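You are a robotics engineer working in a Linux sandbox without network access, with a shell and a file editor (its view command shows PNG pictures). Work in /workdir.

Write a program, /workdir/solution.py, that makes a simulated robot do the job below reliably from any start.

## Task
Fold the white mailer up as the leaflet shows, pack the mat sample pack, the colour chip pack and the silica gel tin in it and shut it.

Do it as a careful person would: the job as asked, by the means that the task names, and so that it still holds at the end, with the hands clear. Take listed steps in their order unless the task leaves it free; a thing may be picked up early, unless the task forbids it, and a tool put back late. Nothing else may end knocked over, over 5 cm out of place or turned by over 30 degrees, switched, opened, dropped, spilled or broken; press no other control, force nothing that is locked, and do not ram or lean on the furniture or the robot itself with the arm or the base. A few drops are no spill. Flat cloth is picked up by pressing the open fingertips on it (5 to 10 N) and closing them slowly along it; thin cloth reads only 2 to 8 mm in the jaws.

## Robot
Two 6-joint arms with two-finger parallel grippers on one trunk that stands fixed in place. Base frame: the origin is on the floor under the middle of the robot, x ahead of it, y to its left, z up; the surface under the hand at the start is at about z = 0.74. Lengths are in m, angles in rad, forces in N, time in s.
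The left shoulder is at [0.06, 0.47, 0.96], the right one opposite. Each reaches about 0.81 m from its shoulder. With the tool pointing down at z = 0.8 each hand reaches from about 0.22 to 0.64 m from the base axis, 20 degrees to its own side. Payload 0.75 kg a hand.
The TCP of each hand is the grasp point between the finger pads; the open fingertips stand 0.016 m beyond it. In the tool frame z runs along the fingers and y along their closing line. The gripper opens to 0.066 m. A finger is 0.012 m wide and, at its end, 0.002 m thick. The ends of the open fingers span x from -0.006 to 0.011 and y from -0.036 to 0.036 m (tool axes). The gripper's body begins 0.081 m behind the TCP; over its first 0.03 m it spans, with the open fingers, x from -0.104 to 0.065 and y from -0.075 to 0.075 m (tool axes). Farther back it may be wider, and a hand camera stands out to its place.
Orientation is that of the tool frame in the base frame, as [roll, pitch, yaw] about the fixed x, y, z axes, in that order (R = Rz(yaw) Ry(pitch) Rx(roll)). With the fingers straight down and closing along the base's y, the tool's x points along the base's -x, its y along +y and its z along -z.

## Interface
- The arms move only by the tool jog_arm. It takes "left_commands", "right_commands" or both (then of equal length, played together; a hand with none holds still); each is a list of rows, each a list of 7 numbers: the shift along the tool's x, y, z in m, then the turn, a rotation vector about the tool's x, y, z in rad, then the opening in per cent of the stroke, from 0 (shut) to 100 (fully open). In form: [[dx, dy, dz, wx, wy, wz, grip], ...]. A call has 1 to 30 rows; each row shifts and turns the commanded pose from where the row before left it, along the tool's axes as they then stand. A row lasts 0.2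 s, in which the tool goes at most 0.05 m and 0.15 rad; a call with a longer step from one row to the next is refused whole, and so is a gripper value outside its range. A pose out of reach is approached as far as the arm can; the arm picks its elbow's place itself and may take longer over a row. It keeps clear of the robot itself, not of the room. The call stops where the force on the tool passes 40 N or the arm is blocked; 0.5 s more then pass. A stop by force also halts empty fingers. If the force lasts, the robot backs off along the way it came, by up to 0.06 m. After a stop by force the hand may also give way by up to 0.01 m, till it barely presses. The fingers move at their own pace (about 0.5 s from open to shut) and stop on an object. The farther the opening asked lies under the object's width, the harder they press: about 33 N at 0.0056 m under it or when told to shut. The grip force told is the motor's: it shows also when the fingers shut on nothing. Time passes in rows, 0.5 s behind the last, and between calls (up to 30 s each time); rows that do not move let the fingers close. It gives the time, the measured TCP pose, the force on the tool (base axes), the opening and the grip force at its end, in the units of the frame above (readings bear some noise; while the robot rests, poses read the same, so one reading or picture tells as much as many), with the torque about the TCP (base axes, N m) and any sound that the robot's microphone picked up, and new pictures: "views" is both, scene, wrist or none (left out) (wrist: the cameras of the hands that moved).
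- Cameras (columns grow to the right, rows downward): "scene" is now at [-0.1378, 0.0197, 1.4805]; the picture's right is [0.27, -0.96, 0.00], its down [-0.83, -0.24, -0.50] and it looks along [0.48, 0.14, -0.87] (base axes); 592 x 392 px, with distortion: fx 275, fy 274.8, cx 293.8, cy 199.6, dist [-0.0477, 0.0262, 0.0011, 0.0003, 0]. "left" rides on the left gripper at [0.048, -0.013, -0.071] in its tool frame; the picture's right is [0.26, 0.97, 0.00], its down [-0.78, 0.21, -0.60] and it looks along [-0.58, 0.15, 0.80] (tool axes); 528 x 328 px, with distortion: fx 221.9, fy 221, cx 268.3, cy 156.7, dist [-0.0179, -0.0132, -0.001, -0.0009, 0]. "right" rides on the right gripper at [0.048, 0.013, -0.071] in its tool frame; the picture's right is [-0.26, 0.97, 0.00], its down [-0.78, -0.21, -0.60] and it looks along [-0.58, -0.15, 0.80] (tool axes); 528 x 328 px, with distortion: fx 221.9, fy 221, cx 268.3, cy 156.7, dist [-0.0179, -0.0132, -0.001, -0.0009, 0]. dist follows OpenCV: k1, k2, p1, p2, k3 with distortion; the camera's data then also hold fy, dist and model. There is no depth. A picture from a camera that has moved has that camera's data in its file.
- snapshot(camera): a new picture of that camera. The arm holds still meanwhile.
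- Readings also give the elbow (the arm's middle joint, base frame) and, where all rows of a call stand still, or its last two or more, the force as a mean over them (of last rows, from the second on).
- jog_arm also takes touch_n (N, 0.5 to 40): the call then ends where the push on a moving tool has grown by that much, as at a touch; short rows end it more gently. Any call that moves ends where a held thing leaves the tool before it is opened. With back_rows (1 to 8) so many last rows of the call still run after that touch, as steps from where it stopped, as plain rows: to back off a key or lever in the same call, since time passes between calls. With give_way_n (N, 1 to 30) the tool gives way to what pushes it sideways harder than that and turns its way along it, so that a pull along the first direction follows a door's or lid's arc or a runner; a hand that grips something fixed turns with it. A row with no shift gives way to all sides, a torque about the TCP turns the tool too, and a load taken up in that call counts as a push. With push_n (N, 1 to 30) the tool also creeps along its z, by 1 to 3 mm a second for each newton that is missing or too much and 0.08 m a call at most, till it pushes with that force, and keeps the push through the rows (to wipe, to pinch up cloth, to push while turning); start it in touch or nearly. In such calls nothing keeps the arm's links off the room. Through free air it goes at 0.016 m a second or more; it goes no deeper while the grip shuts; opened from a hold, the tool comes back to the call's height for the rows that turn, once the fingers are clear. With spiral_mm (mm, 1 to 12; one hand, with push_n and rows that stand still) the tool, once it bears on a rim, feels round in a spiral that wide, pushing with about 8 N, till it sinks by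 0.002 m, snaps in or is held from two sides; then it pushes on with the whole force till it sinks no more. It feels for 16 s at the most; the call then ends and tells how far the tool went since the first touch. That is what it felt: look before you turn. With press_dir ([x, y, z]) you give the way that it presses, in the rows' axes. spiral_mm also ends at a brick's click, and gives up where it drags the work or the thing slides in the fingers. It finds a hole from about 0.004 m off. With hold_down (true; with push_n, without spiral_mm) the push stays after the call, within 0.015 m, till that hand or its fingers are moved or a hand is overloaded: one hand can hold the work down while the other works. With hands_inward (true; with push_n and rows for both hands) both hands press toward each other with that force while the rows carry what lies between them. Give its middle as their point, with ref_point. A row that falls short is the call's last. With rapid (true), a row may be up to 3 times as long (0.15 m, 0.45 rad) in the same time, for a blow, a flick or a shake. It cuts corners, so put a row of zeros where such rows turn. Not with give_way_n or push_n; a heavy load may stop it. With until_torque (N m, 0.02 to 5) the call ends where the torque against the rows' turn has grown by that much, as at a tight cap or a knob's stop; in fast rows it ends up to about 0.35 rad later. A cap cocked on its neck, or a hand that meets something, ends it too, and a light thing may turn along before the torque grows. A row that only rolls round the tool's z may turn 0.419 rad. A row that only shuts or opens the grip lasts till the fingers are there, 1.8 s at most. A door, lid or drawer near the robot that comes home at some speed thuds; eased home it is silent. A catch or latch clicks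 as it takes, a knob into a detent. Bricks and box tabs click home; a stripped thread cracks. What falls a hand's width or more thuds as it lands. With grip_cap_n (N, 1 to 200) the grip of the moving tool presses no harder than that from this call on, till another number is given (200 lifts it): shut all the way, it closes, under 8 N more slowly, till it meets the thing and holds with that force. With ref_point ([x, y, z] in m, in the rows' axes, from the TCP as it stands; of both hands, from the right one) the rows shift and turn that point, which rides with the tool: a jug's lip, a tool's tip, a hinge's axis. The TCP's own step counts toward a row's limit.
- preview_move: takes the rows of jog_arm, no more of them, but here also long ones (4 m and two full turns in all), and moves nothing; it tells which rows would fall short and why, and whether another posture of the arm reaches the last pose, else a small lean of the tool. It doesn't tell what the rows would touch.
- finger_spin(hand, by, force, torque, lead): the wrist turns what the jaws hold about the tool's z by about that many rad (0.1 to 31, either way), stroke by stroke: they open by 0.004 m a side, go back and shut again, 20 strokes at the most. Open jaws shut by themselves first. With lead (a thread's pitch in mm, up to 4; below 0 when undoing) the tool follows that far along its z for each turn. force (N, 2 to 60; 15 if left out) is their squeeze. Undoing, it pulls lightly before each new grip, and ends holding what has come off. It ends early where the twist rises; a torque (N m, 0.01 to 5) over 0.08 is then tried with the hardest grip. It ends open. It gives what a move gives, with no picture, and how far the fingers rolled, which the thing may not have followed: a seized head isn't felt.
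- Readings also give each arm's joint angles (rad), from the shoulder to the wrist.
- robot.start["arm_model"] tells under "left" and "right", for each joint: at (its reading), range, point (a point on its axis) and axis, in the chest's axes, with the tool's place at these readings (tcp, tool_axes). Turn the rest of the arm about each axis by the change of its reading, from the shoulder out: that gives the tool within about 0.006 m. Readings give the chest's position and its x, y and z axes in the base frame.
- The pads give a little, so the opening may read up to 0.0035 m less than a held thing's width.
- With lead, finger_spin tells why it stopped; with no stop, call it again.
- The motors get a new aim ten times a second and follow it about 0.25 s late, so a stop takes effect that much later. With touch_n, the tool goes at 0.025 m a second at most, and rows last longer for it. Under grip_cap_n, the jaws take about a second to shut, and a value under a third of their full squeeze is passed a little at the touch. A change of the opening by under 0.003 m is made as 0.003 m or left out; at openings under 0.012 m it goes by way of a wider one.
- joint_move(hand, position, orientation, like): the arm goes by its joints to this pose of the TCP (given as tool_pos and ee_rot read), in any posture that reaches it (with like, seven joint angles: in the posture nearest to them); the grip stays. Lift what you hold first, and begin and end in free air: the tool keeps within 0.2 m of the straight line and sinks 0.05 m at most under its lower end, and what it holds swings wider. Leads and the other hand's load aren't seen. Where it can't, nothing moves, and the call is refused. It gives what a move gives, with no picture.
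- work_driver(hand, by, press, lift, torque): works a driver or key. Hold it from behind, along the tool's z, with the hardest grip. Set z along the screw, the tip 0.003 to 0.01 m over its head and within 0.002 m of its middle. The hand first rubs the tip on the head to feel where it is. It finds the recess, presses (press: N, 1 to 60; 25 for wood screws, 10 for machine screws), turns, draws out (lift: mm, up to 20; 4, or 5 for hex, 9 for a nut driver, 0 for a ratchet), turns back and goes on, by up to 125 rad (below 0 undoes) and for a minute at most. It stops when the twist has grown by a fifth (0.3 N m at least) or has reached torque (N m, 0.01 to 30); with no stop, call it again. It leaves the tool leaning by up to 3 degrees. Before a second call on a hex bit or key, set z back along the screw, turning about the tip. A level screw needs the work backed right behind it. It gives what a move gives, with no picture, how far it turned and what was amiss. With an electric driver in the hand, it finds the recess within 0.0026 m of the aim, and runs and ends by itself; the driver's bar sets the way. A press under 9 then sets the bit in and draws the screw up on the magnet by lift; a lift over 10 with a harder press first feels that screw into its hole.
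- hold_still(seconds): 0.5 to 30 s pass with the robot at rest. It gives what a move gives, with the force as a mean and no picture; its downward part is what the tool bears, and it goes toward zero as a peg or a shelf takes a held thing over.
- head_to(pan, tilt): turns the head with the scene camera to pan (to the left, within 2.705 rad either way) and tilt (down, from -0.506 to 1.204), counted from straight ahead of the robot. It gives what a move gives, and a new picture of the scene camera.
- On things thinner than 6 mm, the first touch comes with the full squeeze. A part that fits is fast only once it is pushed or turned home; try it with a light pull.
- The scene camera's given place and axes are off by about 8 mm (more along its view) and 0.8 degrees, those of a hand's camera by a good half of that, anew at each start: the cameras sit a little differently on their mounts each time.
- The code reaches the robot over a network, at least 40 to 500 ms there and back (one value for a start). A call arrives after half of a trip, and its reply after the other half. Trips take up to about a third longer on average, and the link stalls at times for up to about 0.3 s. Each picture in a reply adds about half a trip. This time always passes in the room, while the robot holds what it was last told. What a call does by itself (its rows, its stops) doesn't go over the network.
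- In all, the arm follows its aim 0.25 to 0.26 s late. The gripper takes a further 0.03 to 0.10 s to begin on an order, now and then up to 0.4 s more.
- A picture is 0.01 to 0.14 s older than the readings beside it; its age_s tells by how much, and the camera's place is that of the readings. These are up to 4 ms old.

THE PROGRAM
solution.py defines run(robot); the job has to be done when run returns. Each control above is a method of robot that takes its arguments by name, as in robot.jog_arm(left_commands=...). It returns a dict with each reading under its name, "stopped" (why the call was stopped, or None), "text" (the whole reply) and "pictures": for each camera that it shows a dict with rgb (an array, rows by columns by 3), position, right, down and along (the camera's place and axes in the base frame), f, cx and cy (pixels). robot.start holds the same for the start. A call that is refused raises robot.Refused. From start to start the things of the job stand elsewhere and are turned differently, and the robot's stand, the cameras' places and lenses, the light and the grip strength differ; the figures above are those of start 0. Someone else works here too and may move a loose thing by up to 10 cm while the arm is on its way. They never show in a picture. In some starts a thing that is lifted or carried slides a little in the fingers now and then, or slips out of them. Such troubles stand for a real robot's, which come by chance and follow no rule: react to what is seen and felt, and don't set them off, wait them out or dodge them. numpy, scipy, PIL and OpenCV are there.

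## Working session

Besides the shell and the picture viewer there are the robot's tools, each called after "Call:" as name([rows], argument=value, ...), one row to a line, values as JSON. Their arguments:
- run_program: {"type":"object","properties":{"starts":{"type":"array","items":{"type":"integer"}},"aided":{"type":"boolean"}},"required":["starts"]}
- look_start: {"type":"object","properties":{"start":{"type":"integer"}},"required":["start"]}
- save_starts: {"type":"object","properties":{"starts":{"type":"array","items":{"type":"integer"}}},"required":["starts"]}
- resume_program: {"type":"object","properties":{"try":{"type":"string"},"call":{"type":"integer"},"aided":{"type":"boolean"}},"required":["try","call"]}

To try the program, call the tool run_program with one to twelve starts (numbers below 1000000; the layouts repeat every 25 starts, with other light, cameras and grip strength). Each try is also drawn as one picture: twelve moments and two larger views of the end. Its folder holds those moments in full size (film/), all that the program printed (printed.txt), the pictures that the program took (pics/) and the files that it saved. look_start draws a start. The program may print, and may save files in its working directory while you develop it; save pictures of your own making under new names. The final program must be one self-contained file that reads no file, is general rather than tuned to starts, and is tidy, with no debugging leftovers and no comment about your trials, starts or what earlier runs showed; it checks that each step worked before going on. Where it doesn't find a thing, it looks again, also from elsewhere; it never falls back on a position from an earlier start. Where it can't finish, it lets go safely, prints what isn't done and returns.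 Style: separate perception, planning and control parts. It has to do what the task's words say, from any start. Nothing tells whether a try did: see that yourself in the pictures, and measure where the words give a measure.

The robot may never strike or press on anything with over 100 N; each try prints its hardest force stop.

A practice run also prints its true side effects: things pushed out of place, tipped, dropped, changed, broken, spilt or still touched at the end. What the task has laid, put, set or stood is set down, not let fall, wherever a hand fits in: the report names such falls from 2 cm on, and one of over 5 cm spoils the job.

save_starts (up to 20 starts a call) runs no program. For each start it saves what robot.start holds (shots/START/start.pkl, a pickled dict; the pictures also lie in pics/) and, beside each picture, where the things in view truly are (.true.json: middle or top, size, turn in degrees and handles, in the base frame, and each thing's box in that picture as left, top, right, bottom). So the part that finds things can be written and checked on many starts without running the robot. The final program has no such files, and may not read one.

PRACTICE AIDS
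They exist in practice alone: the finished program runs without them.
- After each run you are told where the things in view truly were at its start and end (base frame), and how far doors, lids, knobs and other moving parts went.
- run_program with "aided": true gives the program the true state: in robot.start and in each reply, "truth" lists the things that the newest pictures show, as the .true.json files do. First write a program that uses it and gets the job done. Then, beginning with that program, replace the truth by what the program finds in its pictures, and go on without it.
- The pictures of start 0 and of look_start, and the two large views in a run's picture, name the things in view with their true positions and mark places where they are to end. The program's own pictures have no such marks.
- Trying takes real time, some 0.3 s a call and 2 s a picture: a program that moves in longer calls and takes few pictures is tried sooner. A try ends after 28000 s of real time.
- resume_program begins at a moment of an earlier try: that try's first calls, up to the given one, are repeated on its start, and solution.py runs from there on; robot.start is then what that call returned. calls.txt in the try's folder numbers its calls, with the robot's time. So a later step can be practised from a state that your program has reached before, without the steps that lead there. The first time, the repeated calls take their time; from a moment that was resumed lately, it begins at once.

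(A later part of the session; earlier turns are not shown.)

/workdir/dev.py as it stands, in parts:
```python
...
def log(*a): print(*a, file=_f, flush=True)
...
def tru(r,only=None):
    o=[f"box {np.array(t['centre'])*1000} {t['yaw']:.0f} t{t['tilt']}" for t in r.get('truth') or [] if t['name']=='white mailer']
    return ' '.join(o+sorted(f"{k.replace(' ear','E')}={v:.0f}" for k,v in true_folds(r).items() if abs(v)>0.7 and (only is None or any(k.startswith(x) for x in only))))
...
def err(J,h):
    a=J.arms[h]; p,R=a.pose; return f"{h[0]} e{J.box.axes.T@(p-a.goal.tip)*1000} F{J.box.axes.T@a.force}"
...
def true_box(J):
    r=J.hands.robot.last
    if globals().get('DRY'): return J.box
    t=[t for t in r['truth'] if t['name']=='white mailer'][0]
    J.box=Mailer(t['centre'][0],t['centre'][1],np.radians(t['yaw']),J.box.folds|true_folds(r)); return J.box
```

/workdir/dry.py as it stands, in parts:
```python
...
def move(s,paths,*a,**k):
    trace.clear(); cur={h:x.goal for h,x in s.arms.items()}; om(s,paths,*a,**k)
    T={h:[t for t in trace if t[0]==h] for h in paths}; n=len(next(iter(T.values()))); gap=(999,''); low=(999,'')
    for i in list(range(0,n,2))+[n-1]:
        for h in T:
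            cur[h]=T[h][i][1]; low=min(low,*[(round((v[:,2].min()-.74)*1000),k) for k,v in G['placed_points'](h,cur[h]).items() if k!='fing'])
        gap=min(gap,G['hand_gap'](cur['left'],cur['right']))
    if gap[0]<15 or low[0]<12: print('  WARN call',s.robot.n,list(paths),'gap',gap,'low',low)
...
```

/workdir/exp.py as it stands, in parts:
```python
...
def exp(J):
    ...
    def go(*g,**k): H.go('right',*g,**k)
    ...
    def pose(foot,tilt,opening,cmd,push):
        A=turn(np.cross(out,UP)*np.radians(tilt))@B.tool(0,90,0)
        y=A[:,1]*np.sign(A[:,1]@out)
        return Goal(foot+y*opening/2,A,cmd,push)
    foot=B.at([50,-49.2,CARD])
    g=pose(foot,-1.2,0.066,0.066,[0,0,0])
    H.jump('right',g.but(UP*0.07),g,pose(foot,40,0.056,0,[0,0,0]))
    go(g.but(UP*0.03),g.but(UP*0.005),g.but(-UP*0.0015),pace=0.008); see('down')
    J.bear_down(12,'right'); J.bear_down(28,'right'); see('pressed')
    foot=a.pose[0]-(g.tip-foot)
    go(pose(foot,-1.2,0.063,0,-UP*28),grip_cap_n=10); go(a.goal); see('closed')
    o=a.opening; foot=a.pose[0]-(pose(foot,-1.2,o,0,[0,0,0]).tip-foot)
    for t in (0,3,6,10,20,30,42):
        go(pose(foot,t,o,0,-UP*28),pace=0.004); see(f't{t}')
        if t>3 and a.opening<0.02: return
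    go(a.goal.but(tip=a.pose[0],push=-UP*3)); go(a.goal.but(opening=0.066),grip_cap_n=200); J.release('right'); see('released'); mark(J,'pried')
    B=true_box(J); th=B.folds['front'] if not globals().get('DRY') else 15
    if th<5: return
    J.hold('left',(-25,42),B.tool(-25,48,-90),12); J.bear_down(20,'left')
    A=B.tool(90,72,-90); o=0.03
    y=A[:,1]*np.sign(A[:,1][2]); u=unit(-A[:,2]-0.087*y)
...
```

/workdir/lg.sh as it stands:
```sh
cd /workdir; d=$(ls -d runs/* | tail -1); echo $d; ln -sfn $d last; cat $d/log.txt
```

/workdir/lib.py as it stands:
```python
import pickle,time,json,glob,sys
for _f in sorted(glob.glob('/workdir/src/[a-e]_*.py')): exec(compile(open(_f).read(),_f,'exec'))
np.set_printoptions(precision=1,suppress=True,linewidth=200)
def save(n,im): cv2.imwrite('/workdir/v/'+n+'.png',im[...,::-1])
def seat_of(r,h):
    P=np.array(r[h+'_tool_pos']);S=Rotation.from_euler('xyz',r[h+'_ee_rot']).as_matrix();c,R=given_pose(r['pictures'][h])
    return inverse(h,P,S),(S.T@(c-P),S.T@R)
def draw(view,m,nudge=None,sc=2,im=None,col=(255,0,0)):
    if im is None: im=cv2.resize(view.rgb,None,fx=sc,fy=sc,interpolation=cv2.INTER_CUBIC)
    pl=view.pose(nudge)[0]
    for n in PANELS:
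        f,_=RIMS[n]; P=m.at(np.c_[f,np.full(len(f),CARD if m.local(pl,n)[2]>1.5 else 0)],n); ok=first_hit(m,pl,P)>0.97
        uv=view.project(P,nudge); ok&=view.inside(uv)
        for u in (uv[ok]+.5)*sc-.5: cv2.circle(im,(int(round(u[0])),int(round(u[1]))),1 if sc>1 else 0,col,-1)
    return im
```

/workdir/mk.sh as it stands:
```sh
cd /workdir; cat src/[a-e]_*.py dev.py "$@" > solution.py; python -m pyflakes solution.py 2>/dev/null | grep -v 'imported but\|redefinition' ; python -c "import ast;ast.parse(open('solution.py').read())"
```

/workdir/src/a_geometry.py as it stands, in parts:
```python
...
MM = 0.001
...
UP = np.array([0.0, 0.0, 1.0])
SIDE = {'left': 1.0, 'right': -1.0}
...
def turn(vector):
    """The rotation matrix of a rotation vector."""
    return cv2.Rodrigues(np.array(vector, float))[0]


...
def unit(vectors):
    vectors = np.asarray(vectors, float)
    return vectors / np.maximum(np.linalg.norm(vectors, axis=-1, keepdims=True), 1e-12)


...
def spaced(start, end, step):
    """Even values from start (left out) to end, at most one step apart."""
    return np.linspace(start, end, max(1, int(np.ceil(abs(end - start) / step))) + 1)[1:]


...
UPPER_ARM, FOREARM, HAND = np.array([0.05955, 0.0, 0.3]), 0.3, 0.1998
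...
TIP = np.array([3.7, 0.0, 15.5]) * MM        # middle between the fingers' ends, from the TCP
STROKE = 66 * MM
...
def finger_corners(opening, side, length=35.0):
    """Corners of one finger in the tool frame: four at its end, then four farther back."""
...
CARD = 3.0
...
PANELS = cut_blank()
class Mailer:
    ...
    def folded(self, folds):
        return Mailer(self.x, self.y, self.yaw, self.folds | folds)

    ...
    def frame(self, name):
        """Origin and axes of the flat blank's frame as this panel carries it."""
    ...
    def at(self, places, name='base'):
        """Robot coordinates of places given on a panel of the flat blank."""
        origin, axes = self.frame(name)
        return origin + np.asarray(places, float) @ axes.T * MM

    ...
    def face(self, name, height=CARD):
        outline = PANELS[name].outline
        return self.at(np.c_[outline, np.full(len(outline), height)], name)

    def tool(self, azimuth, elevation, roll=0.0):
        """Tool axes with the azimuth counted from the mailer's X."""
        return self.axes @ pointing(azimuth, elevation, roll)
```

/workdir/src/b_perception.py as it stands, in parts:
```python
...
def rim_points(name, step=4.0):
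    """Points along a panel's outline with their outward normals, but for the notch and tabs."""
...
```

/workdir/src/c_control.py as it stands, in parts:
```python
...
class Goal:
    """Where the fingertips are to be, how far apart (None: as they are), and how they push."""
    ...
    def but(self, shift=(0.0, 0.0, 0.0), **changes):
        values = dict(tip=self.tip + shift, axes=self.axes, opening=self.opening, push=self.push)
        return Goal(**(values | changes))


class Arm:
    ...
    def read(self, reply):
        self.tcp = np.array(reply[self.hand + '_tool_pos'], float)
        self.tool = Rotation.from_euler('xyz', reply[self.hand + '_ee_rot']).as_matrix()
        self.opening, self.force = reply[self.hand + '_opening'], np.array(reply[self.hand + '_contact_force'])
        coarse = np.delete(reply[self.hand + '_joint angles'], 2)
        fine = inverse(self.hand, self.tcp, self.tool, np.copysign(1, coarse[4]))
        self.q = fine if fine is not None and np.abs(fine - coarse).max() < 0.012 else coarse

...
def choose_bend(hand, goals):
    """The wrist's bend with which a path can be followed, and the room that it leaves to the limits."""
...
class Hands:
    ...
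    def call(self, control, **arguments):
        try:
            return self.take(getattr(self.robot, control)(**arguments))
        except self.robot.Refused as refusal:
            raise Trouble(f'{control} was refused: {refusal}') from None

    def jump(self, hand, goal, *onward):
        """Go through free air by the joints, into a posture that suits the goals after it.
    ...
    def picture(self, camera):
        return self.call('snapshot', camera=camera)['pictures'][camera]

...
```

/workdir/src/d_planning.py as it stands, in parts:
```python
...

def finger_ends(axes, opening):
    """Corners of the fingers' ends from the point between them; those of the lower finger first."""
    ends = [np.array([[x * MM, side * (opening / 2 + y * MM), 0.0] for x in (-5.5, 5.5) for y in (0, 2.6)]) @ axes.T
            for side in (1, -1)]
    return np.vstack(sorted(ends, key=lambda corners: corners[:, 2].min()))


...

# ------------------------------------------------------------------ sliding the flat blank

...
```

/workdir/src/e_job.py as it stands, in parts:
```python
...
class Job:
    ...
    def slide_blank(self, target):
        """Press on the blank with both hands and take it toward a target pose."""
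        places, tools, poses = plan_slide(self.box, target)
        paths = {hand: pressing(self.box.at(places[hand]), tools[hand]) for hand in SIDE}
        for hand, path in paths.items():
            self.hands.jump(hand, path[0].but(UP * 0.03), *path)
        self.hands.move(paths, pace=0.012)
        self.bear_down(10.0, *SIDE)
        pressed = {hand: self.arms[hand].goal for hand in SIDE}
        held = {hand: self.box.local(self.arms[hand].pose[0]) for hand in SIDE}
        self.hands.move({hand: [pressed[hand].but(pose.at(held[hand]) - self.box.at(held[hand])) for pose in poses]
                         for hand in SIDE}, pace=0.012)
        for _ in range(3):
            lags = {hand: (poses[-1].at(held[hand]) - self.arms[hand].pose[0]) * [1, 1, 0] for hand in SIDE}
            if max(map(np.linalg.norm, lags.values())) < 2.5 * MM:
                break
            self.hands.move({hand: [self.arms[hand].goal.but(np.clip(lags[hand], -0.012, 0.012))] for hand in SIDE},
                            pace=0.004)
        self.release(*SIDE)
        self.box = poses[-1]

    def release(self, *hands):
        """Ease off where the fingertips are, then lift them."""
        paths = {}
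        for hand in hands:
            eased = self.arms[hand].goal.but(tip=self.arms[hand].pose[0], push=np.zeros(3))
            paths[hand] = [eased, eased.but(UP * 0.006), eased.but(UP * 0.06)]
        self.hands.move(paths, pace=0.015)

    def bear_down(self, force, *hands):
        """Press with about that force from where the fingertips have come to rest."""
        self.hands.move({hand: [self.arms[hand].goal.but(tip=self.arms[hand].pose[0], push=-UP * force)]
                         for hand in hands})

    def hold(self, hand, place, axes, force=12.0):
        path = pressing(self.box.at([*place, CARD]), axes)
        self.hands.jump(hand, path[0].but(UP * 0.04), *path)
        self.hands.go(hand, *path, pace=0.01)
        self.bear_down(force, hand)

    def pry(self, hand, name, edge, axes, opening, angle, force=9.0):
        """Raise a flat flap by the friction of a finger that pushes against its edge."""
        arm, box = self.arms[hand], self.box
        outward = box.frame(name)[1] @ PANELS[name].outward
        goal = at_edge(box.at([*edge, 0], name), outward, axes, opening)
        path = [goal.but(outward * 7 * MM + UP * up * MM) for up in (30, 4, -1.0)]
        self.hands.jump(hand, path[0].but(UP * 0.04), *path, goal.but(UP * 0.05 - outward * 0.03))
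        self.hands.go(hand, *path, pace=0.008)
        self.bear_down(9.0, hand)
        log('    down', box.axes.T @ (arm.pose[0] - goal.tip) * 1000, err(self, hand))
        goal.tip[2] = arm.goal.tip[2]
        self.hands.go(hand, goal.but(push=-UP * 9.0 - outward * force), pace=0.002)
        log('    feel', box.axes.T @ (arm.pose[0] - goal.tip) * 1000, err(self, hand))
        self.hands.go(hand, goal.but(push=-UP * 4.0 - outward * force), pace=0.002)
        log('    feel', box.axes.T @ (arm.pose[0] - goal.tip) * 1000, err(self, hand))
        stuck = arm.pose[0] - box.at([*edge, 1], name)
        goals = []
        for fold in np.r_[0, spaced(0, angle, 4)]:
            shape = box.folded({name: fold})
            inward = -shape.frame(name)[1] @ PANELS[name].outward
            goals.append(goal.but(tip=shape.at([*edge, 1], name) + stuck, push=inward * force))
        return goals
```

Call:
resume_program(try="018_start7", call=60, aided=true)

```text
start 7: the program ran to its end; ended at 134 s after 24 calls; force stops 0; side effects: none; picture: runs/024_start7/film.png
truly, at the start (base frame, m): white mailer middle [0.354, 0.041, 0.741], turned -92.0 degrees; mat sample pack middle [0.621, -0.254, 0.748], turned 118.0 degrees; white mailer inside top [0.358, 0.041, 0.743], turned -92.0 degrees; colour chip pack middle [0.417, 0.331, 0.748], turned -97.0 degrees; silica gel tin middle [0.554, 0.305, 0.748], turned -56.0 degrees; white mailer left inner wall middle [0.36, 0.237, 0.741], turned to 0.0 degrees (shut 90.0, open 0.0); white mailer right front ear middle [0.269, -0.075, 0.741], turned to -0.0 degrees (shut 90.0, open 0.0); white mailer right outer wall middle [0.351, -0.088, 0.741], turned to -0.0 degrees (shut 90.0, open 0.0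); white mailer left wall top middle [0.359, 0.204, 0.741], turned to 0.0 degrees (shut 90.0, open 0.0); white mailer right wall top middle [0.35, -0.122, 0.741], turned to 0.0 degrees (shut 90.0, open 0.0); white mailer right inner wall middle [0.349, -0.155, 0.741], turned to 0.0 degrees (shut 90.0, open 0.0); white mailer front wall middle [0.272, 0.043, 0.741], turned to -0.0 degrees (shut 90.0, open 0.0); white mailer left back ear middle [0.439, 0.156, 0.741], turned to 0.0 degrees (shut 90.0, open 0.0); white mailer left outer wall middle [0.358, 0.17, 0.741], turned to -0.0 degrees (shut 90.0, open 0.0); white mailer left lid wing middle [0.522, 0.145, 0.741], turned to 0.0 degrees (shut 90.0, open 0.0); white mailer right back ear middle [0.433, -0.079, 0.741], turned to 0.0 degrees (shut 90.0, open 0.0)
truly, at the end (base frame, m): white mailer middle [0.387, 0.006, 0.742], turned -95.0 degrees; mat sample pack middle [0.621, -0.254, 0.748], turned 118.0 degrees; white mailer inside top [0.391, 0.006, 0.743], turned -95.0 degrees; colour chip pack middle [0.417, 0.331, 0.748], turned -97.0 degrees; silica gel tin middle [0.554, 0.305, 0.748], turned -56.0 degrees; white mailer front wall middle [0.306, 0.014, 0.75], turned to 17.2 degrees (shut 90.0, open 0.0); white mailer right front ear middle [0.297, -0.104, 0.75], turned to 0.0 degrees (shut 90.0, open 0.0); white mailer right outer wall middle [0.376, -0.122, 0.742], turned to 0.2 degrees (shut 90.0, open 0.0); white mailer right wall top middle [0.373, -0.156, 0.742], turned to 0.0 degrees (shut 90.0, open 0.0); white mailer back wall middle [0.47, -0.001, 0.742], turned to -0.0 degrees (shut 90.0, open 0.0); white mailer right inner wall middle [0.37, -0.189, 0.742], turned to -0.0 degrees (shut 90.0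, open 0.0); white mailer right back ear middle [0.458, -0.119, 0.742], turned to 0.0 degrees (shut 90.0, open 0.0); white mailer left front ear middle [0.318, 0.131, 0.75], turned to 0.0 degrees (shut 90.0, open 0.0); white mailer left outer wall middle [0.399, 0.135, 0.742], turned to 0.0 degrees (shut 90.0, open 0.0); white mailer left wall top middle [0.402, 0.168, 0.742], turned to 0.0 degrees (shut 90.0, open 0.0); white mailer left back ear middle [0.479, 0.116, 0.742], turned to 0.1 degrees (shut 90.0, open 0.0)
truly, parts that move: white mailer left inner wall turns from 90 (shut) to 0 (open) degrees: 0 at the start, 0 to 0 on the way, 0 at the end; white mailer right front ear turns from 90 (shut) to 0 (open) degrees: -0 at the start, -0 to -0 on the way, 0 at the end; white mailer right outer wall turns from 90 (shut) to 0 (open) degrees: -0 at the start, -0 to 0.2 on the way, 0.2 at the end; white mailer left wall top turns from 90 (shut) to 0 (open) degrees: 0 at the start, 0 to 0 on the way, 0 at the end; white mailer right wall top turns from 90 (shut) to 0 (open) degrees: 0 at the start, 0 to 0 on the way, 0 at the end; white mailer right inner wall turns from 90 (shut) to 0 (open) degrees: 0 at the start, 0 to 0 on the way, -0 at the end; white mailer front wall turns from 90 (shut) to 0 (open) degrees: -0 at the start, -0 to 41.9 on the way, 17.2 at the end; white mailer left back ear turns from 90 (shut) to 0 (open) degrees: 0 at the start, 0 to 0.1 on the way, 0.1 at the end
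```

```bash
cd /workdir && sh lg.sh
```

```text
runs/024_start7
down r e[-1.6  0.1  0.9] F[-0.9  0.6  1.7] o65.8 g0.1 tilt1.4 T[-0.1, 0.05, -0.01] box [388.   6. 742.] -95 t0
pressed r e[-0.1  0.3 -0.4] F[ 0.3  0.  25.9] o65.8 g0.1 tilt1.2 T[0.14, 0.22, 0.01] box [388.   6. 741.] -95 t0
closed r e[-0.2 -1.5 -0. ] F[ 7.4 -4.2 26.3] o62.8 g7.9 tilt1.2 T[-0.01, -0.39, -0.08] box [387.   6. 742.] -95 t0
t0 r e[-0.1 -0.1 -0.1] F[ 6.9 -4.2 22.7] o62.8 g8.4 tilt0.4 T[0.03, -0.78, -0.06] box [387.   6. 741.] -95 t0 front=1
t3 r e[-0.5 -0.   0.6] F[ 5.8 -2.7 21.1] o62.8 g8.4 tilt-2.7 T[0.12, -0.84, -0.03] box [387.   6. 741.] -95 t0 front=4
t6 r e[-0.9  0.1  0.6] F[ 4.9 -3.1 21.6] o62.5 g8.2 tilt-5.4 T[0.1, -0.88, -0.04] box [387.   6. 741.] -95 t0 front=7
t10 r e[-1.1  0.1  0.8] F[ 4.7 -2.5 21.1] o62.5 g8.0 tilt-9.2 T[0.04, -0.92, -0.06] box [387.   6. 741.] -95 t0 front=11
t20 r e[-2.4  0.7  1.8] F[ 2.  -2.6 21.1] o62.0 g8.6 tilt-19.3 T[0.11, -0.85, -0.01] box [387.   6. 741.] -95 t0 front=22
t30 r e[-2.8  0.6  3. ] F[ 1.9 -3.5 21.4] o60.2 g6.5 tilt-29.2 T[0.09, -0.72, -0.04] box [387.   6. 741.] -95 t0 front=31
t42 r e[-3.3 -0.3  2.7] F[ 2.6 -3.3 23.2] o58.3 g8.6 tilt-40.9 T[0.16, -0.68, -0.02] box [387.   6. 741.] -95 t0 front=42
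   ! 84 stopped in row 7 (right hand): the held thing left the tool; the commanded pose is now the measured one
Traceback (most recent call last):
  File "solution.py", line 993, in run
    try: exp(J)
         ~~~^^^
  File "solution.py", line 1023, in exp
    go(a.goal.but(tip=a.pose[0],push=-UP*3)); go(a.goal.but(opening=0.066),grip_cap_n=200); J.release('right'); see('released'); mark(J,'pried')
    ~~^^^^^^^^^^^^^^^^^^^^^^^^^^^^^^^^^^^^^^
  File "solution.py", line 1006, in go
    def go(*g,**k): H.go('right',*g,**k)
                    ~~~~^^^^^^^^^^^^^^^^
  File "solution.py", line 722, in go
    self.move({hand: list(goals)}, **options)
    ~~~~~~~~~^^^^^^^^^^^^^^^^^^^^^^^^^^^^^^^^
  File "solution.py", line 719, in move
    raise Trouble(f'a move ended early: {reply["stopped"] or "out of reach"}')
<run_path>.Trouble: a move ended early: stopped in row 7 (right hand): the held thing left the tool; the commanded pose is now the measured one

calls 84 time 17
```

```bash
cd /workdir && python - <<'E'
s=open('exp.py').read()
s=s.replace("go(a.goal.but(tip=a.pose[0],push=-UP*3)); go(a.goal.but(opening=0.066),grip_cap_n=200); J.release('right')","go(a.goal.but(tip=a.pose[0],push=-UP*3,opening=0.066),grip_cap_n=200); J.release('right')")
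s=s.replace("for t in (0,3,6,10,20,30,42):","for t in (3,20,42):")
open('exp.py','w').write(s)
E
sh mk.sh exp.py; python dry.py 3
```

```text
25 s later  o66.0 g0.0 tilt-18.0 T[0.02, 0.02, 0.02] 
calls 113 time 2
```

Call:
resume_program(try="018_start7", call=60, aided=true)

```text
start 7: the program ran to its end; ended at 206 s after 53 calls; force stops 0; side effects: sm box is still touched; sm box front is still touched; picture: runs/025_start7/film.png
truly, at the start (base frame, m): white mailer middle [0.354, 0.041, 0.741], turned -92.0 degrees; mat sample pack middle [0.621, -0.254, 0.748], turned 118.0 degrees; white mailer inside top [0.358, 0.041, 0.743], turned -92.0 degrees; colour chip pack middle [0.417, 0.331, 0.748], turned -97.0 degrees; silica gel tin middle [0.554, 0.305, 0.748], turned -56.0 degrees; white mailer left inner wall middle [0.36, 0.237, 0.741], turned to 0.0 degrees (shut 90.0, open 0.0); white mailer right front ear middle [0.269, -0.075, 0.741], turned to -0.0 degrees (shut 90.0, open 0.0); white mailer right outer wall middle [0.351, -0.088, 0.741], turned to -0.0 degrees (shut 90.0, open 0.0); white mailer left wall top middle [0.359, 0.204, 0.741], turned to 0.0 degrees (shut 90.0, open 0.0); white mailer right wall top middle [0.35, -0.122, 0.741], turned to 0.0 degrees (shut 90.0, open 0.0); white mailer right inner wall middle [0.349, -0.155, 0.741], turned to 0.0 degrees (shut 90.0, open 0.0); white mailer front wall middle [0.272, 0.043, 0.741], turned to -0.0 degrees (shut 90.0, open 0.0); white mailer left back ear middle [0.439, 0.156, 0.741], turned to 0.0 degrees (shut 90.0, open 0.0); white mailer left outer wall middle [0.358, 0.17, 0.741], turned to -0.0 degrees (shut 90.0, open 0.0); white mailer left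 lid wing middle [0.522, 0.145, 0.741], turned to 0.0 degrees (shut 90.0, open 0.0); white mailer right back ear middle [0.433, -0.079, 0.741], turned to 0.0 degrees (shut 90.0, open 0.0)
truly, at the end (base frame, m): white mailer middle [0.39, 0.007, 0.741], turned -96.0 degrees; mat sample pack middle [0.621, -0.254, 0.748], turned 118.0 degrees; white mailer inside top [0.394, 0.006, 0.743], turned -96.0 degrees; colour chip pack middle [0.417, 0.331, 0.748], turned -97.0 degrees; silica gel tin middle [0.554, 0.305, 0.748], turned -56.0 degrees; white mailer back wall middle [0.473, -0.003, 0.741], turned to 0.0 degrees (shut 90.0, open 0.0); white mailer front wall middle [0.342, 0.012, 0.772], turned to 96.9 degrees (shut 90.0, open 0.0); white mailer left back ear middle [0.484, 0.115, 0.742], turned to 1.1 degrees (shut 90.0, open 0.0); white mailer right front ear middle [0.325, -0.104, 0.771], turned to -8.7 degrees (shut 90.0, open 0.0); white mailer left outer wall middle [0.405, 0.135, 0.742], turned to 0.1 degrees (shut 90.0, open 0.0); white mailer lid middle [0.554, -0.012, 0.742], turned to -0.0 degrees (shut 90.0, open 0.0); white mailer right outer wall middle [0.376, -0.122, 0.742], turned to 0.1 degrees (shut 90.0, open 0.0); white mailer left front ear middle [0.351, 0.13, 0.771], turned to -8.7 degrees (shut 90.0, open 0.0); white mailer left lid wing middle [0.566, 0.097, 0.742], turned to 0.8 degrees (shut 90.0, open 0.0); white mailer left wall top middle [0.408, 0.169, 0.742], turned to 0.2 degrees (shut 90.0, open 0.0); white mailer right wall top middle [0.372, -0.155, 0.742], turned to -0.0 degrees (shut 90.0, open 0.0)
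truly, parts that move: white mailer left inner wall turns from 90 (shut) to 0 (open) degrees: 0 at the start, 0 to 0.1 on the way, 0.1 at the end; white mailer right front ear turns from 90 (shut) to 0 (open) degrees: -0 at the start, -19.7 to -0 on the way, -8.7 at the end; white mailer right outer wall turns from 90 (shut) to 0 (open) degrees: -0 at the start, -0 to 0.5 on the way, 0.1 at the end; white mailer left wall top turns from 90 (shut) to 0 (open) degrees: 0 at the start, 0 to 0.2 on the way, 0.2 at the end; white mailer right wall top turns from 90 (shut) to 0 (open) degrees: 0 at the start, 0 to 0 on the way, -0 at the end; white mailer right inner wall turns from 90 (shut) to 0 (open) degrees: 0 at the start, 0 to 0 on the way, -0 at the end; white mailer front wall turns from 90 (shut) to 0 (open) degrees: -0 at the start, -0 to 144.5 on the way, 96.9 at the end; white mailer left back ear turns from 90 (shut) to 0 (open) degrees: 0 at the start, 0 to 1.2 on the way, 1.1 at the end
```

```bash
cd /workdir && sh lg.sh | cut -c1-150
```

```text
runs/025_start7
down r e[-0.6 -0.1 -0.2] F[0.5 0.1 1.7] o65.8 g0.1 tilt1.2 T[-0.11, 0.05, -0.01] box [388.   6. 742.] -95 t0
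pressed r e[-0.   0.2 -0.3] F[-0.   1.1 24.6] o65.8 g0.0 tilt1.3 T[0.14, 0.52, 0.1] box [388.   6. 741.] -95 t0
closed r e[-0.2 -2.1 -0. ] F[ 8.9 -5.1 24. ] o63.3 g8.1 tilt1.2 T[0.12, -0.76, -0.1] box [387.   7. 741.] -95 t0
t3 r e[-0.4 -0.   0.3] F[ 5.2 -3.6 21.8] o63.0 g8.6 tilt-2.6 T[0.08, -0.85, -0.03] box [387.   7. 741.] -95 t0 front=4
t20 r e[-2.1  0.5  1.7] F[ 3.9 -2.8 21.9] o62.2 g8.5 tilt-19.2 T[0.06, -0.88, -0.04] box [387.   7. 741.] -95 t0 front=22
t42 r e[-2.9 -0.4  2.4] F[ 0.8 -1.8 20.9] o59.0 g9.2 tilt-40.8 T[0.14, -0.67, 0.19] box [387.   7. 741.] -95 t0 front=42
released r e[-0.2 -1.7 -2.9] F[ 0.5 -0.6 -2.5] o66.0 g0.0 tilt-42.3 T[0.03, -0.06, -0.03] box [389.   7. 742.] -97 t0 backE-=1 front=16
== mark pried 78
at edge r e[ 0.1  0.5 -1.2] F[ 5.  -4.3  1.3] o30.5 g0.8 tilt-18.1 T[0.04, 0.03, 0.02] box [389.   7. 741.] -97 t0 backE-=1 front=18 wing-=1
66 r e[ -0.9 -15.2  -6.1] F[ 1.  -3.8 -4.5] o30.7 g2.4 tilt-17.3 T[0.1, -0.03, 0.05] box [390.   7. 746.] -97 t5 back=5 backE-=1 front=41 wing-=1
to 70 r e[ -1.9 -16.2  -5.6] F[ 1.8 -6.1 -3.6] o30.7 g2.5 tilt-17.3 T[0.05, 0.0, 0.01] box [390.   7. 746.] -97 t5 back=5 backE-=1 front=45 wing-=1
   back r e[-1.6 -0.2  1.8] F[-1.8  0.3  2. ] o30.0 g0.0 tilt-18.1 T[-0.09, 0.03, -0.05] box [390.   7. 741.] -97 t0 backE-=1 front=21 wing-=1
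to 90 r e[ -4.6 -15.5  -1.1] F[ 6.2 -7.   1.2] o30.7 g2.2 tilt-17.2 T[0.04, -0.01, 0.04] box [390.   7. 742.] -96 t1 back=1 backE-=1 front=71 wing-=1
   back r e[-0.6  0.2 -0.6] F[-2.3  0.3  1.5] o30.0 g0.1 tilt-18.0 T[-0.09, 0.03, -0.05] box [390.   7. 741.] -96 t0 backE-=1 front=35 wing-=1
to 110 r e[ -5.2 -14.5   0.5] F[ 6.4 -5.7  3.1] o30.5 g1.2 tilt-17.5 T[0.02, 0.07, 0.01] box [390.   7. 741.] -96 t0 backE-=1 front=92 wing-=1
   back r e[-0.3  0.2 -0.8] F[-5.8  1.8 -2. ] o30.0 g0.3 tilt-18.2 T[-0.09, 0.06, -0.05] box [390.   7. 741.] -96 t0 backE-=1 front=51 wing-=1
to 130 r e[-5.2 -9.3  1.6] F[ 5.6 -4.3  4.5] o30.2 g0.9 tilt-17.9 T[-0.11, 0.1, 0.01] box [390.   7. 741.] -96 t0 backE-=1 front=117 wing-=1
   back r e[-1.2 -1.3 -1.2] F[-7.2  0.5 -2.2] o30.0 g0.1 tilt-18.1 T[-0.06, 0.05, -0.05] box [390.   7. 741.] -96 t0 backE-=1 front=67 wing-=1
to 150 r e[-5.5 -6.2  5.7] F[ 4.  -5.2  6. ] o30.5 g1.4 tilt-18.0 T[-0.15, 0.21, -0.02] box [390.   7. 741.] -96 t0 backE-=1 front=136 frontE+=-3 fron
   back r e[-3.2 -1.6 -0.2] F[-6.2  1.9 -2. ] o30.0 g0.1 tilt-18.1 T[0.11, 0.0, 0.0] box [390.   7. 741.] -96 t0 backE-=1 front=84 frontE+=-1 frontE-=
to 165 r e[-6.3 -8.  11.3] F[11.5 -7.2 15.4] o30.2 g0.3 tilt-18.2 T[-0.27, 0.36, -0.01] box [390.   7. 741.] -96 t0 backE-=1 front=144 frontE+=-20 fro
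   back r e[-1.6 -2.3 -0. ] F[-6.7  0.7 -1.2] o30.0 g0.1 tilt-18.2 T[-0.09, 0.06, -0.04] box [390.   7. 741.] -96 t0 backE-=1 front=98 frontE+=-9 fron
25 s later r e[-1.2 -2.3  3.4] F[-2.6 -0.2 -1.4] o30.0 g0.0 tilt-18.3 T[-0.03, 0.03, -0.01] box [390.   7. 741.] -96 t0 backE-=1 front=97 frontE+=-9 f
calls 113 time 57
```

```bash
cd /workdir
cat > hand.py <<'E'
# rough hand model for dry checks (tool frame, mm from TCP)
def hand_boxes(h,opening):
    o=opening*500; w=max(52,o+42)
    return {'cam':((33,-13*SIDE[h]-15,-105),(65,-13*SIDE[h]+15,-66)),'body':((-38,-w,-150),(38,w,-81)),'d405':((-104,-25,-140),(-38,25,-81)),'wrist':((-30,-30,-220),(30,30,-150))}
def _boxpts(lo,hi,st=8):
    g=np.stack(np.meshgrid(*[np.linspace(a,b,max(2,int((b-a)/st)+1)) for a,b in zip(lo,hi)],indexing='ij'),-1).reshape(-1,3)
    return g[np.any((g==lo)|(g==hi),1)]/1000
def hand_points(h,opening):
    P={k:_boxpts(*b) for k,b in hand_boxes(h,opening).items()}
    F=[]
    for s in(1,-1):
        for L in np.arange(0.01,97,4):
            c=finger_corners(opening,s,L)[4:]; c[:,0]=np.clip(c[:,0],-.036,.027)
            u,v=np.meshgrid(*[np.linspace(0,1,2+int(L/12))]*2); u=u.reshape(-1,1);v=v.reshape(-1,1); F.append((c[0]*(1-v)+c[1]*v)*(1-u)+(c[2]*(1-v)+c[3]*v)*u)
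    P['fing']=np.vstack(F); return P
def placed_points(h,g): return {k:g.tip+(v-TIP)@g.axes.T for k,v in hand_points(h,g.opening).items()}
def hand_gap(gl,gr):
    from scipy.spatial import cKDTree
    if np.linalg.norm(gl.tip-gr.tip)>0.42: return (999,'')
    A=placed_points('left',gl);B=placed_points('right',gr); T=cKDTree(np.vstack(list(B.values())))
    return min((round(T.query(v)[0].min()*1000),k) for k,v in A.items())
def _panel_pts(name):
    o=PANELS[name].outline; g=np.stack(np.meshgrid(np.arange(o[:,0].min(),o[:,0].max(),5),np.arange(o[:,1].min(),o[:,1].max(),5)),-1).reshape(-1,2)
    s=unit(np.roll(o,-1,0)-o); n=np.c_[-s[:,1],s[:,0]]; g=g[np.all(g@n.T>=np.sum(o*n,1),1)]
    p=np.vstack([g,rim_points(name,2.0)[0]]); return np.c_[p,np.full(len(p),1.5)]
PPTS={n:_panel_pts(n) for n in PANELS}
def clearance(h,g,shape,extra={}):
    """{(part,panel):mm}; 'tip' is the last 20 mm of a finger"""
    out={}; o=g.opening*500
    clouds={n:shape.at(p,n) for n,p in PPTS.items()}|extra
    for n,P in clouds.items():
        if np.min(np.linalg.norm(P-g.tip,axis=1))>0.26: continue
        p=((P-g.tip)@g.axes+TIP)*1000
        for k,(lo,hi) in hand_boxes(h,g.opening).items():
            d=np.maximum(np.array(lo)-p,p-np.array(hi)); out[k,n]=np.min(np.linalg.norm(np.maximum(d,0),axis=1)+np.minimum(d.max(1),0))-1.5
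        b=15.5-p[:,2]; y=np.abs(p[:,1])-o
        d=np.stack([-b,b-97,(np.maximum(-1.8-.343*b,-36)-p[:,0])*.95,(p[:,0]-np.minimum(9.2+.21*b,27))*.98,.085*b-y,(y-np.minimum(2.4+.41*b,42))*.92],1)
        d=np.linalg.norm(np.maximum(d,0),axis=1)+np.minimum(d.max(1),0)-1.5
        out['tip',n]=np.min(np.where(b<20,d,99)); out['fing',n]=np.min(np.where(b>=20,d,99))
    for k,v in placed_points(h,g).items():
        if k!='fing':
            out[k,'table']=(v[:,2].min()-.74)*1000
        out[k,'deck']=np.min(np.maximum(v[:,0]-0.215,v[:,2]-0.835))*1000
    return out
def report(h,goals,shapes,other=None,limit=6,tag='',extra={}):
    worst={}
    for i,(g,s) in enumerate(zip(goals,shapes)):
        c=clearance(h,g,s,extra)
        if other is not None: d,k=hand_gap(*((g,other) if h=='left' else (other,g))); c['hand',k]=d-8
        for k,d in c.items():
            if d<(limit if k[0] not in('tip',) else -1.5) and d<worst.get(k,(99,))[0]: worst[k]=(round(d,1),i)
    print(tag,'bend %d room %.2f'%choose_bend(h,goals),'n',len(goals),' '.join(f'{k[0]}/{k[1]}:{d}@{i}' for k,(d,i) in sorted(worst.items(),key=lambda t:t[1])))
    return worst
E
echo "exec(open('/workdir/hand.py').read())" >> lib.py
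python - <<'E'
s=open('/workdir/src/d_planning.py').read()
a=s.index("def finger_ends"); b=s.index("# ------------------------------------------------------------------ sliding")
s=s[:a]+'''def finger_ends(axes, opening, sides=(1, -1)):
    """Corners of the fingers' ends, from the point between them."""
    return np.array([[x * MM, side * (opening / 2 + y * MM), 0.0]
                     for side in sides for x in (-5.5, 5.5) for y in (0, 2.6)]) @ axes.T


def finger_toward(axes, direction):
    """The side of the finger that lies farther in a direction."""
    return np.sign(axes[:, 1] @ direction)


def touching(point, normal, axes, opening=0.0, sides=(1, -1)):
    """A goal with the ends of these fingers on the surface through a point."""
    ends = finger_ends(axes, opening, sides)
    middle = ends.mean(0)
    return Goal(point - middle - normal * np.min((ends - middle) @ normal), axes, opening)


def pressing(point, axes):
    """Goals that set the shut fingertips on a level surface."""
    return [touching(point + UP * height * MM, UP, axes) for height in (30, 5, -1.5)]


# ------------------------------------------------------------------------- working a crease

CREASE_STRENGTH = 1.15          # N m for each metre of crease while it gives
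CREASE_LENGTH = {'front': 189, 'back': 189, 'lid': 175, 'tuck': 165, 'front ear': 57, 'back ear': 57,
                 'wing': 92, 'outer': 107, 'top': 99, 'inner': 99}


def crease_torque(name):
    return CREASE_STRENGTH * CREASE_LENGTH[name.rstrip('+-')] * MM


def resting(fold):
    """The fold to which a crease springs back."""
    return max(0.69 * fold - 12.5, 0.15 * fold)


def outer_normal(shape, name):
    return -shape.frame(name)[1][:, 2]


def push_on(shape, name, point, crease):
    """The force square on a panel's outer face that makes a crease give."""
    inward = -outer_normal(shape, name)
    panel = PANELS[crease]
    lever = np.cross(point - shape.at(panel.pivot, crease), inward) @ shape.frame(crease)[1] @ panel.axis
    return inward * crease_torque(crease) / max(lever, 0.025)


def on_face(shape, name, place, axes, opening=0.0, sides=(1, -1)):
    """A goal with fingertips on a panel's outer face."""
    return touching(shape.at([*place, 0], name), outer_normal(shape, name), axes, opening, sides)


def under_edge(shape, name, edge, axes, opening, depth):
    """A goal with the lower finger so far (mm) behind a flap's edge: on the edge, or on the face once steep."""
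    side = finger_toward(axes, -UP)
    pad = unit(-axes[:, 2] + 0.087 * side * axes[:, 1])
    if pad @ outer_normal(shape, name) > 0:
        return on_face(shape, name, edge - depth * PANELS[name].outward[:2], axes, opening, [side])
    return Goal(shape.at([*edge, 0], name) - pad * depth * MM - side * axes[:, 1] * opening / 2, axes, opening)


def pinching(foot, outward, upright, tilt, span):
    """A goal with one fingertip at foot and the other that far outward, raised by tilt degrees."""
    axes = turn(np.cross(outward, UP) * np.radians(tilt)) @ upright
    return Goal(foot + axes[:, 1] * finger_toward(axes, outward) * span / 2, axes, span)


'''+s[b:]
open('/workdir/src/d_planning.py','w').write(s)
s=open('/workdir/src/e_job.py').read()
a=s.index("    def bear_down")
s=s[:a]+'''    def bear_down(self, force, *hands):
        """Press with about that force from where the fingertips come to rest."""
        for share in (0.5, 1.0):
            self.hands.move({hand: [self.arms[hand].goal.but(tip=self.arms[hand].pose[0], push=-UP * force * share)]
                             for hand in hands})

    def hold(self, hand, place, axes, force=20.0):
        path = pressing(self.box.at([*place, CARD]), axes)
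        self.hands.jump(hand, path[0].but(UP * 0.07), *path)
        self.hands.go(hand, *path, pace=0.01)
        self.bear_down(force, hand)

    def pinch_up(self, hand, name, foot, span, upright, tilt=42.0):
        """Start a fold: one finger bears on the card, the other grips the flap's edge and tilts it up."""
        arm, foot = self.arms[hand], self.box.at([*foot, CARD])
        outward = self.box.axes @ PANELS[name].outward
        level = pinching(foot, outward, upright, -1.2, STROKE)
        self.hands.jump(hand, level.but(UP * 0.07), level, pinching(foot, outward, upright, tilt, span))
        self.hands.go(hand, *[level.but(UP * height * MM) for height in (30, 5, -1.5)], pace=0.008)
        self.bear_down(26.0, hand)
        foot, push = foot + arm.pose[0] - level.tip, arm.goal.push
        shut = pinching(foot, outward, upright, -1.2, span).but(opening=0.0, push=push)
        self.hands.go(hand, shut, shut, grip_cap_n=10)
        gripped = arm.opening
        foot = foot + arm.pose[0] - pinching(foot, outward, upright, -1.2, gripped).tip
        if abs(gripped - span) < 4 * MM:
            self.hands.go(hand, *[pinching(foot, outward, upright, angle, gripped).but(opening=0.0, push=push)
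                                  for angle in spaced(-1.2, tilt, 4)], pace=0.006)
        held = abs(gripped - span) < 4 * MM and arm.opening > span - 20 * MM
        log('  pinch', name, round(gripped * 1000, 1), round(arm.opening * 1000, 1), err(self, hand))
        self.hands.go(hand, arm.goal.but(tip=arm.pose[0], push=-UP * 3, opening=STROKE), grip_cap_n=200)
        self.release(hand)
        if held:
            self.box = self.box.folded({name: resting(tilt)})
        return held
'''
s=s.replace("self.bear_down(10.0, *SIDE)","self.bear_down(17.0, *SIDE)")
open('/workdir/src/e_job.py','w').write(s)
E
cat > exp.py <<'E'
RESUME='025_start7/mark_pried.pkl'
def exp(J):
    H=J.hands; a=J.arms['right']
    def see(tag): H.picture('scene'); log(tag,err(J,'right'),tru(H.robot.last,('front',)))
    def go(*g,**k): H.go('right',*g,**k)
    H.picture('scene'); B=true_box(J); th=16; out=B.axes@[0,-1,0]
    J.hold('left',(-45,20),B.tool(-25,48,-90),20)
    A=B.tool(90,72,-90); o=0.03
    def sw(f,k=1,N=0):
        S=B.folded({'front':f}); g=under_edge(S,'front',np.array([40,-112.7]),A,o,12)
        return g.but(push=k*push_on(S,'front',S.at([40,-103,0],'front'),'front')+S.frame('front')[1][:,1]*N)
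    s0=sw(th,0)
    H.jump('right',s0.but(UP*0.07+out*0.006),s0,*[sw(f) for f in range(30,150,10)])
    go(s0.but(UP*0.03+out*0.008),s0.but(out*0.006),s0,sw(th,0,3),pace=0.006)
    go(*[sw(f,min(1,(f-th)/25),3*(f<45)) for f in np.arange(th+4,66,5)],pace=0.006); see('66')
    rest=30
    for top,dwell in ((100,0),(100,0),(100,20),(120,0),(130,0),(140,0),(150,0),(150,20)):
        go(*[sw(f,min(1,(f-rest)/40)) for f in np.r_[np.arange(max(66,rest),top-3,8),top]],pace=0.008)
        if dwell: H.call('hold_still',seconds=dwell)
        see(f'to {top} {dwell}'); rest=resting(top)
        go(*[sw(f,max(0,(f-rest)/(top-rest))) for f in np.arange(top,rest-25,-10)],pace=0.015); see('   back')
        if dwell: H.call('hold_still',seconds=25); see('   25 s later')
E
sh mk.sh exp.py; python dry.py 3
```

```text
   25 s later  
calls 125 time 3
```

Call:
resume_program(try="025_start7", call=78, aided=true)

```text
start 7: the program ran to its end; ended at 285 s after 47 calls; force stops 0; side effects: sm box is still touched; picture: runs/026_start7/film.png
truly, at the start (base frame, m): white mailer middle [0.354, 0.041, 0.741], turned -92.0 degrees; mat sample pack middle [0.621, -0.254, 0.748], turned 118.0 degrees; white mailer inside top [0.358, 0.041, 0.743], turned -92.0 degrees; colour chip pack middle [0.417, 0.331, 0.748], turned -97.0 degrees; silica gel tin middle [0.554, 0.305, 0.748], turned -56.0 degrees; white mailer left inner wall middle [0.36, 0.237, 0.741], turned to 0.0 degrees (shut 90.0, open 0.0); white mailer right front ear middle [0.269, -0.075, 0.741], turned to -0.0 degrees (shut 90.0, open 0.0); white mailer right outer wall middle [0.351, -0.088, 0.741], turned to -0.0 degrees (shut 90.0, open 0.0); white mailer left wall top middle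 [0.359, 0.204, 0.741], turned to 0.0 degrees (shut 90.0, open 0.0); white mailer right wall top middle [0.35, -0.122, 0.741], turned to 0.0 degrees (shut 90.0, open 0.0); white mailer right inner wall middle [0.349, -0.155, 0.741], turned to 0.0 degrees (shut 90.0, open 0.0); white mailer front wall middle [0.272, 0.043, 0.741], turned to -0.0 degrees (shut 90.0, open 0.0); white mailer left back ear middle [0.439, 0.156, 0.741], turned to 0.0 degrees (shut 90.0, open 0.0); white mailer left outer wall middle [0.358, 0.17, 0.741], turned to -0.0 degrees (shut 90.0, open 0.0); white mailer left lid wing middle [0.522, 0.145, 0.741], turned to 0.0 degrees (shut 90.0, open 0.0); white mailer right back ear middle [0.433, -0.079, 0.741], turned to 0.0 degrees (shut 90.0, open 0.0)
truly, at the end (base frame, m): white mailer middle [0.39, 0.007, 0.741], turned -96.0 degrees; mat sample pack middle [0.621, -0.254, 0.748], turned 118.0 degrees; white mailer inside top [0.394, 0.007, 0.743], turned -96.0 degrees; colour chip pack middle [0.417, 0.331, 0.748], turned -97.0 degrees; silica gel tin middle [0.554, 0.305, 0.748], turned -56.0 degrees; white mailer front wall middle [0.335, 0.013, 0.772], turned to 84.3 degrees (shut 90.0, open 0.0); white mailer back wall middle [0.473, -0.001, 0.742], turned to 0.0 degrees (shut 90.0, open 0.0); white mailer left outer wall middle [0.404, 0.136, 0.742], turned to 0.1 degrees (shut 90.0, open 0.0); white mailer right front ear middle [0.323, -0.104, 0.77], turned to -0.9 degrees (shut 90.0, open 0.0); white mailer left front ear middle [0.347, 0.13, 0.77], turned to -0.9 degrees (shut 90.0, open 0.0); white mailer left wall top middle [0.407, 0.169, 0.742], turned to 0.1 degrees (shut 90.0, open 0.0); white mailer right outer wall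 middle [0.377, -0.121, 0.742], turned to 0.0 degrees (shut 90.0, open 0.0); white mailer left inner wall middle [0.41, 0.202, 0.742], turned to 0.1 degrees (shut 90.0, open 0.0); white mailer left lid wing middle [0.565, 0.099, 0.742], turned to 0.7 degrees (shut 90.0, open 0.0); white mailer lid middle [0.554, -0.009, 0.742], turned to -0.0 degrees (shut 90.0, open 0.0); white mailer right wall top middle [0.374, -0.155, 0.742], turned to -0.0 degrees (shut 90.0, open 0.0)
truly, parts that move: white mailer left inner wall turns from 90 (shut) to 0 (open) degrees: 0 at the start, 0 to 0.1 on the way, 0.1 at the end; white mailer right front ear turns from 90 (shut) to 0 (open) degrees: -0 at the start, -13.8 to -0 on the way, -0.9 at the end; white mailer right outer wall turns from 90 (shut) to 0 (open) degrees: -0 at the start, -0 to 0.2 on the way, 0 at the end; white mailer left wall top turns from 90 (shut) to 0 (open) degrees: 0 at the start, 0 to 0.2 on the way, 0.1 at the end; white mailer right wall top turns from 90 (shut) to 0 (open) degrees: 0 at the start, 0 to 0 on the way, -0 at the end; white mailer right inner wall turns from 90 (shut) to 0 (open) degrees: 0 at the start, 0 to 0 on the way, -0 at the end; white mailer front wall turns from 90 (shut) to 0 (open) degrees: -0 at the start, -0 to 141.5 on the way, 84.3 at the end; white mailer left back ear turns from 90 (shut) to 0 (open) degrees: 0 at the start, 0 to 1.2 on the way, 1 at the end
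```

```bash
cd /workdir && sh lg.sh | cut -c1-150
```

```text
runs/026_start7
66 r e[-0.9 -3.2 -1.1] F[ 0.6 -4.2 -3.2] box [390.   7. 741.] -96 t0 front=64
to 100 0 r e[-0.8 -3.1 -0.1] F[ 4.6 -6.1  0.8] box [390.   7. 741.] -96 t0 front=95
   back r e[-1.5  0.3  2.2] F[-1.1 -0.1  1.1] box [390.   7. 741.] -96 t0 front=48
to 100 0 r e[ 0.4 -2.6 -0.6] F[ 5.6 -5.7 -0.1] box [390.   7. 741.] -96 t0 front=96
   back r e[-1.2  0.   2. ] F[-1.8  0.5  2.2] box [390.   7. 741.] -96 t0 front=51
to 100 20 r e[ 0.5  2.1 -1.1] F[ 2.6 -3.9  1.3] box [390.   7. 741.] -96 t0 front=101
   back r e[-1.2  1.2  1.5] F[-1.2  0.5  1. ] box [390.   7. 741.] -96 t0 front=59
   25 s later r e[ 1.9 -0.1 -2.6] F[0.5 0.6 0.4] box [390.   7. 741.] -96 t0 front=59
to 120 0 r e[ 0.8 -0.3 -0.4] F[ 5.7 -5.2  1.6] box [390.   7. 741.] -96 t0 front=117
   back r e[-0.5 -0.4  1.1] F[-0.1  0.2  1.3] box [390.   7. 741.] -96 t0 front=63
to 130 0 r e[ 1.2 -0.8  1. ] F[ 4.7 -5.7  2.4] box [390.   7. 741.] -96 t0 front=127
   back r e[-1.  -0.7  0.7] F[-6.1  2.3 -1.6] box [390.   7. 741.] -96 t0 front=68
to 140 0 r e[ 0.  -0.6  2.1] F[ 4.4 -3.9  5.3] box [390.   7. 741.] -96 t0 front=134
   back r e[-0.9 -0.4 -1.6] F[-5.4  1.3 -1.1] box [390.   7. 741.] -96 t0 front=74
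to 150 0 r e[-1.3 -2.1  5. ] F[ 8.1 -5.5  9.7] box [390.   7. 741.] -96 t0 front=140 frontE+=-10 frontE-=-10
   back r e[-1.4  0.3 -0.1] F[-6.4  1.8 -1.3] box [390.   7. 741.] -96 t0 front=78 frontE+=-1 frontE-=-1
to 150 20 r e[-4.4 -1.7  3.3] F[ 2.2 -4.8  6.9] box [390.   7. 741.] -96 t0 front=142 frontE+=-14 frontE-=-14
   back r e[-1.1  0.7 -0.8] F[-6.4  1.2 -2. ] box [390.   7. 741.] -96 t0 front=84 frontE+=-1 frontE-=-1
   25 s later r e[-1.   0.8  2.8] F[-1.6  0.7 -0.8] box [390.   7. 741.] -96 t0 front=84 frontE+=-1 frontE-=-1
calls 125 time 80
```

```bash
cd /workdir && python - <<'E'
s=open('exp.py').read()
s=s.replace("((100,0),(100,0),(100,20),(120,0),(130,0),(140,0),(150,0),(150,20))","((112,30),(112,30),(112,90),(135,30),(135,90),(150,60))")
s=s.replace("        if dwell: H.call('hold_still',seconds=dwell)\n","        for _ in range(dwell//30): H.call('hold_still',seconds=30)\n")
s=s.replace("        if dwell: H.call('hold_still',seconds=25); see('   25 s later')\n","    for _ in range(4): H.call('hold_still',seconds=30)\n    see('   120 s later')\n")
open('exp.py','w').write(s)
E
sh mk.sh exp.py; python dry.py 3
```

```text
   120 s later  
calls 127 time 2
```

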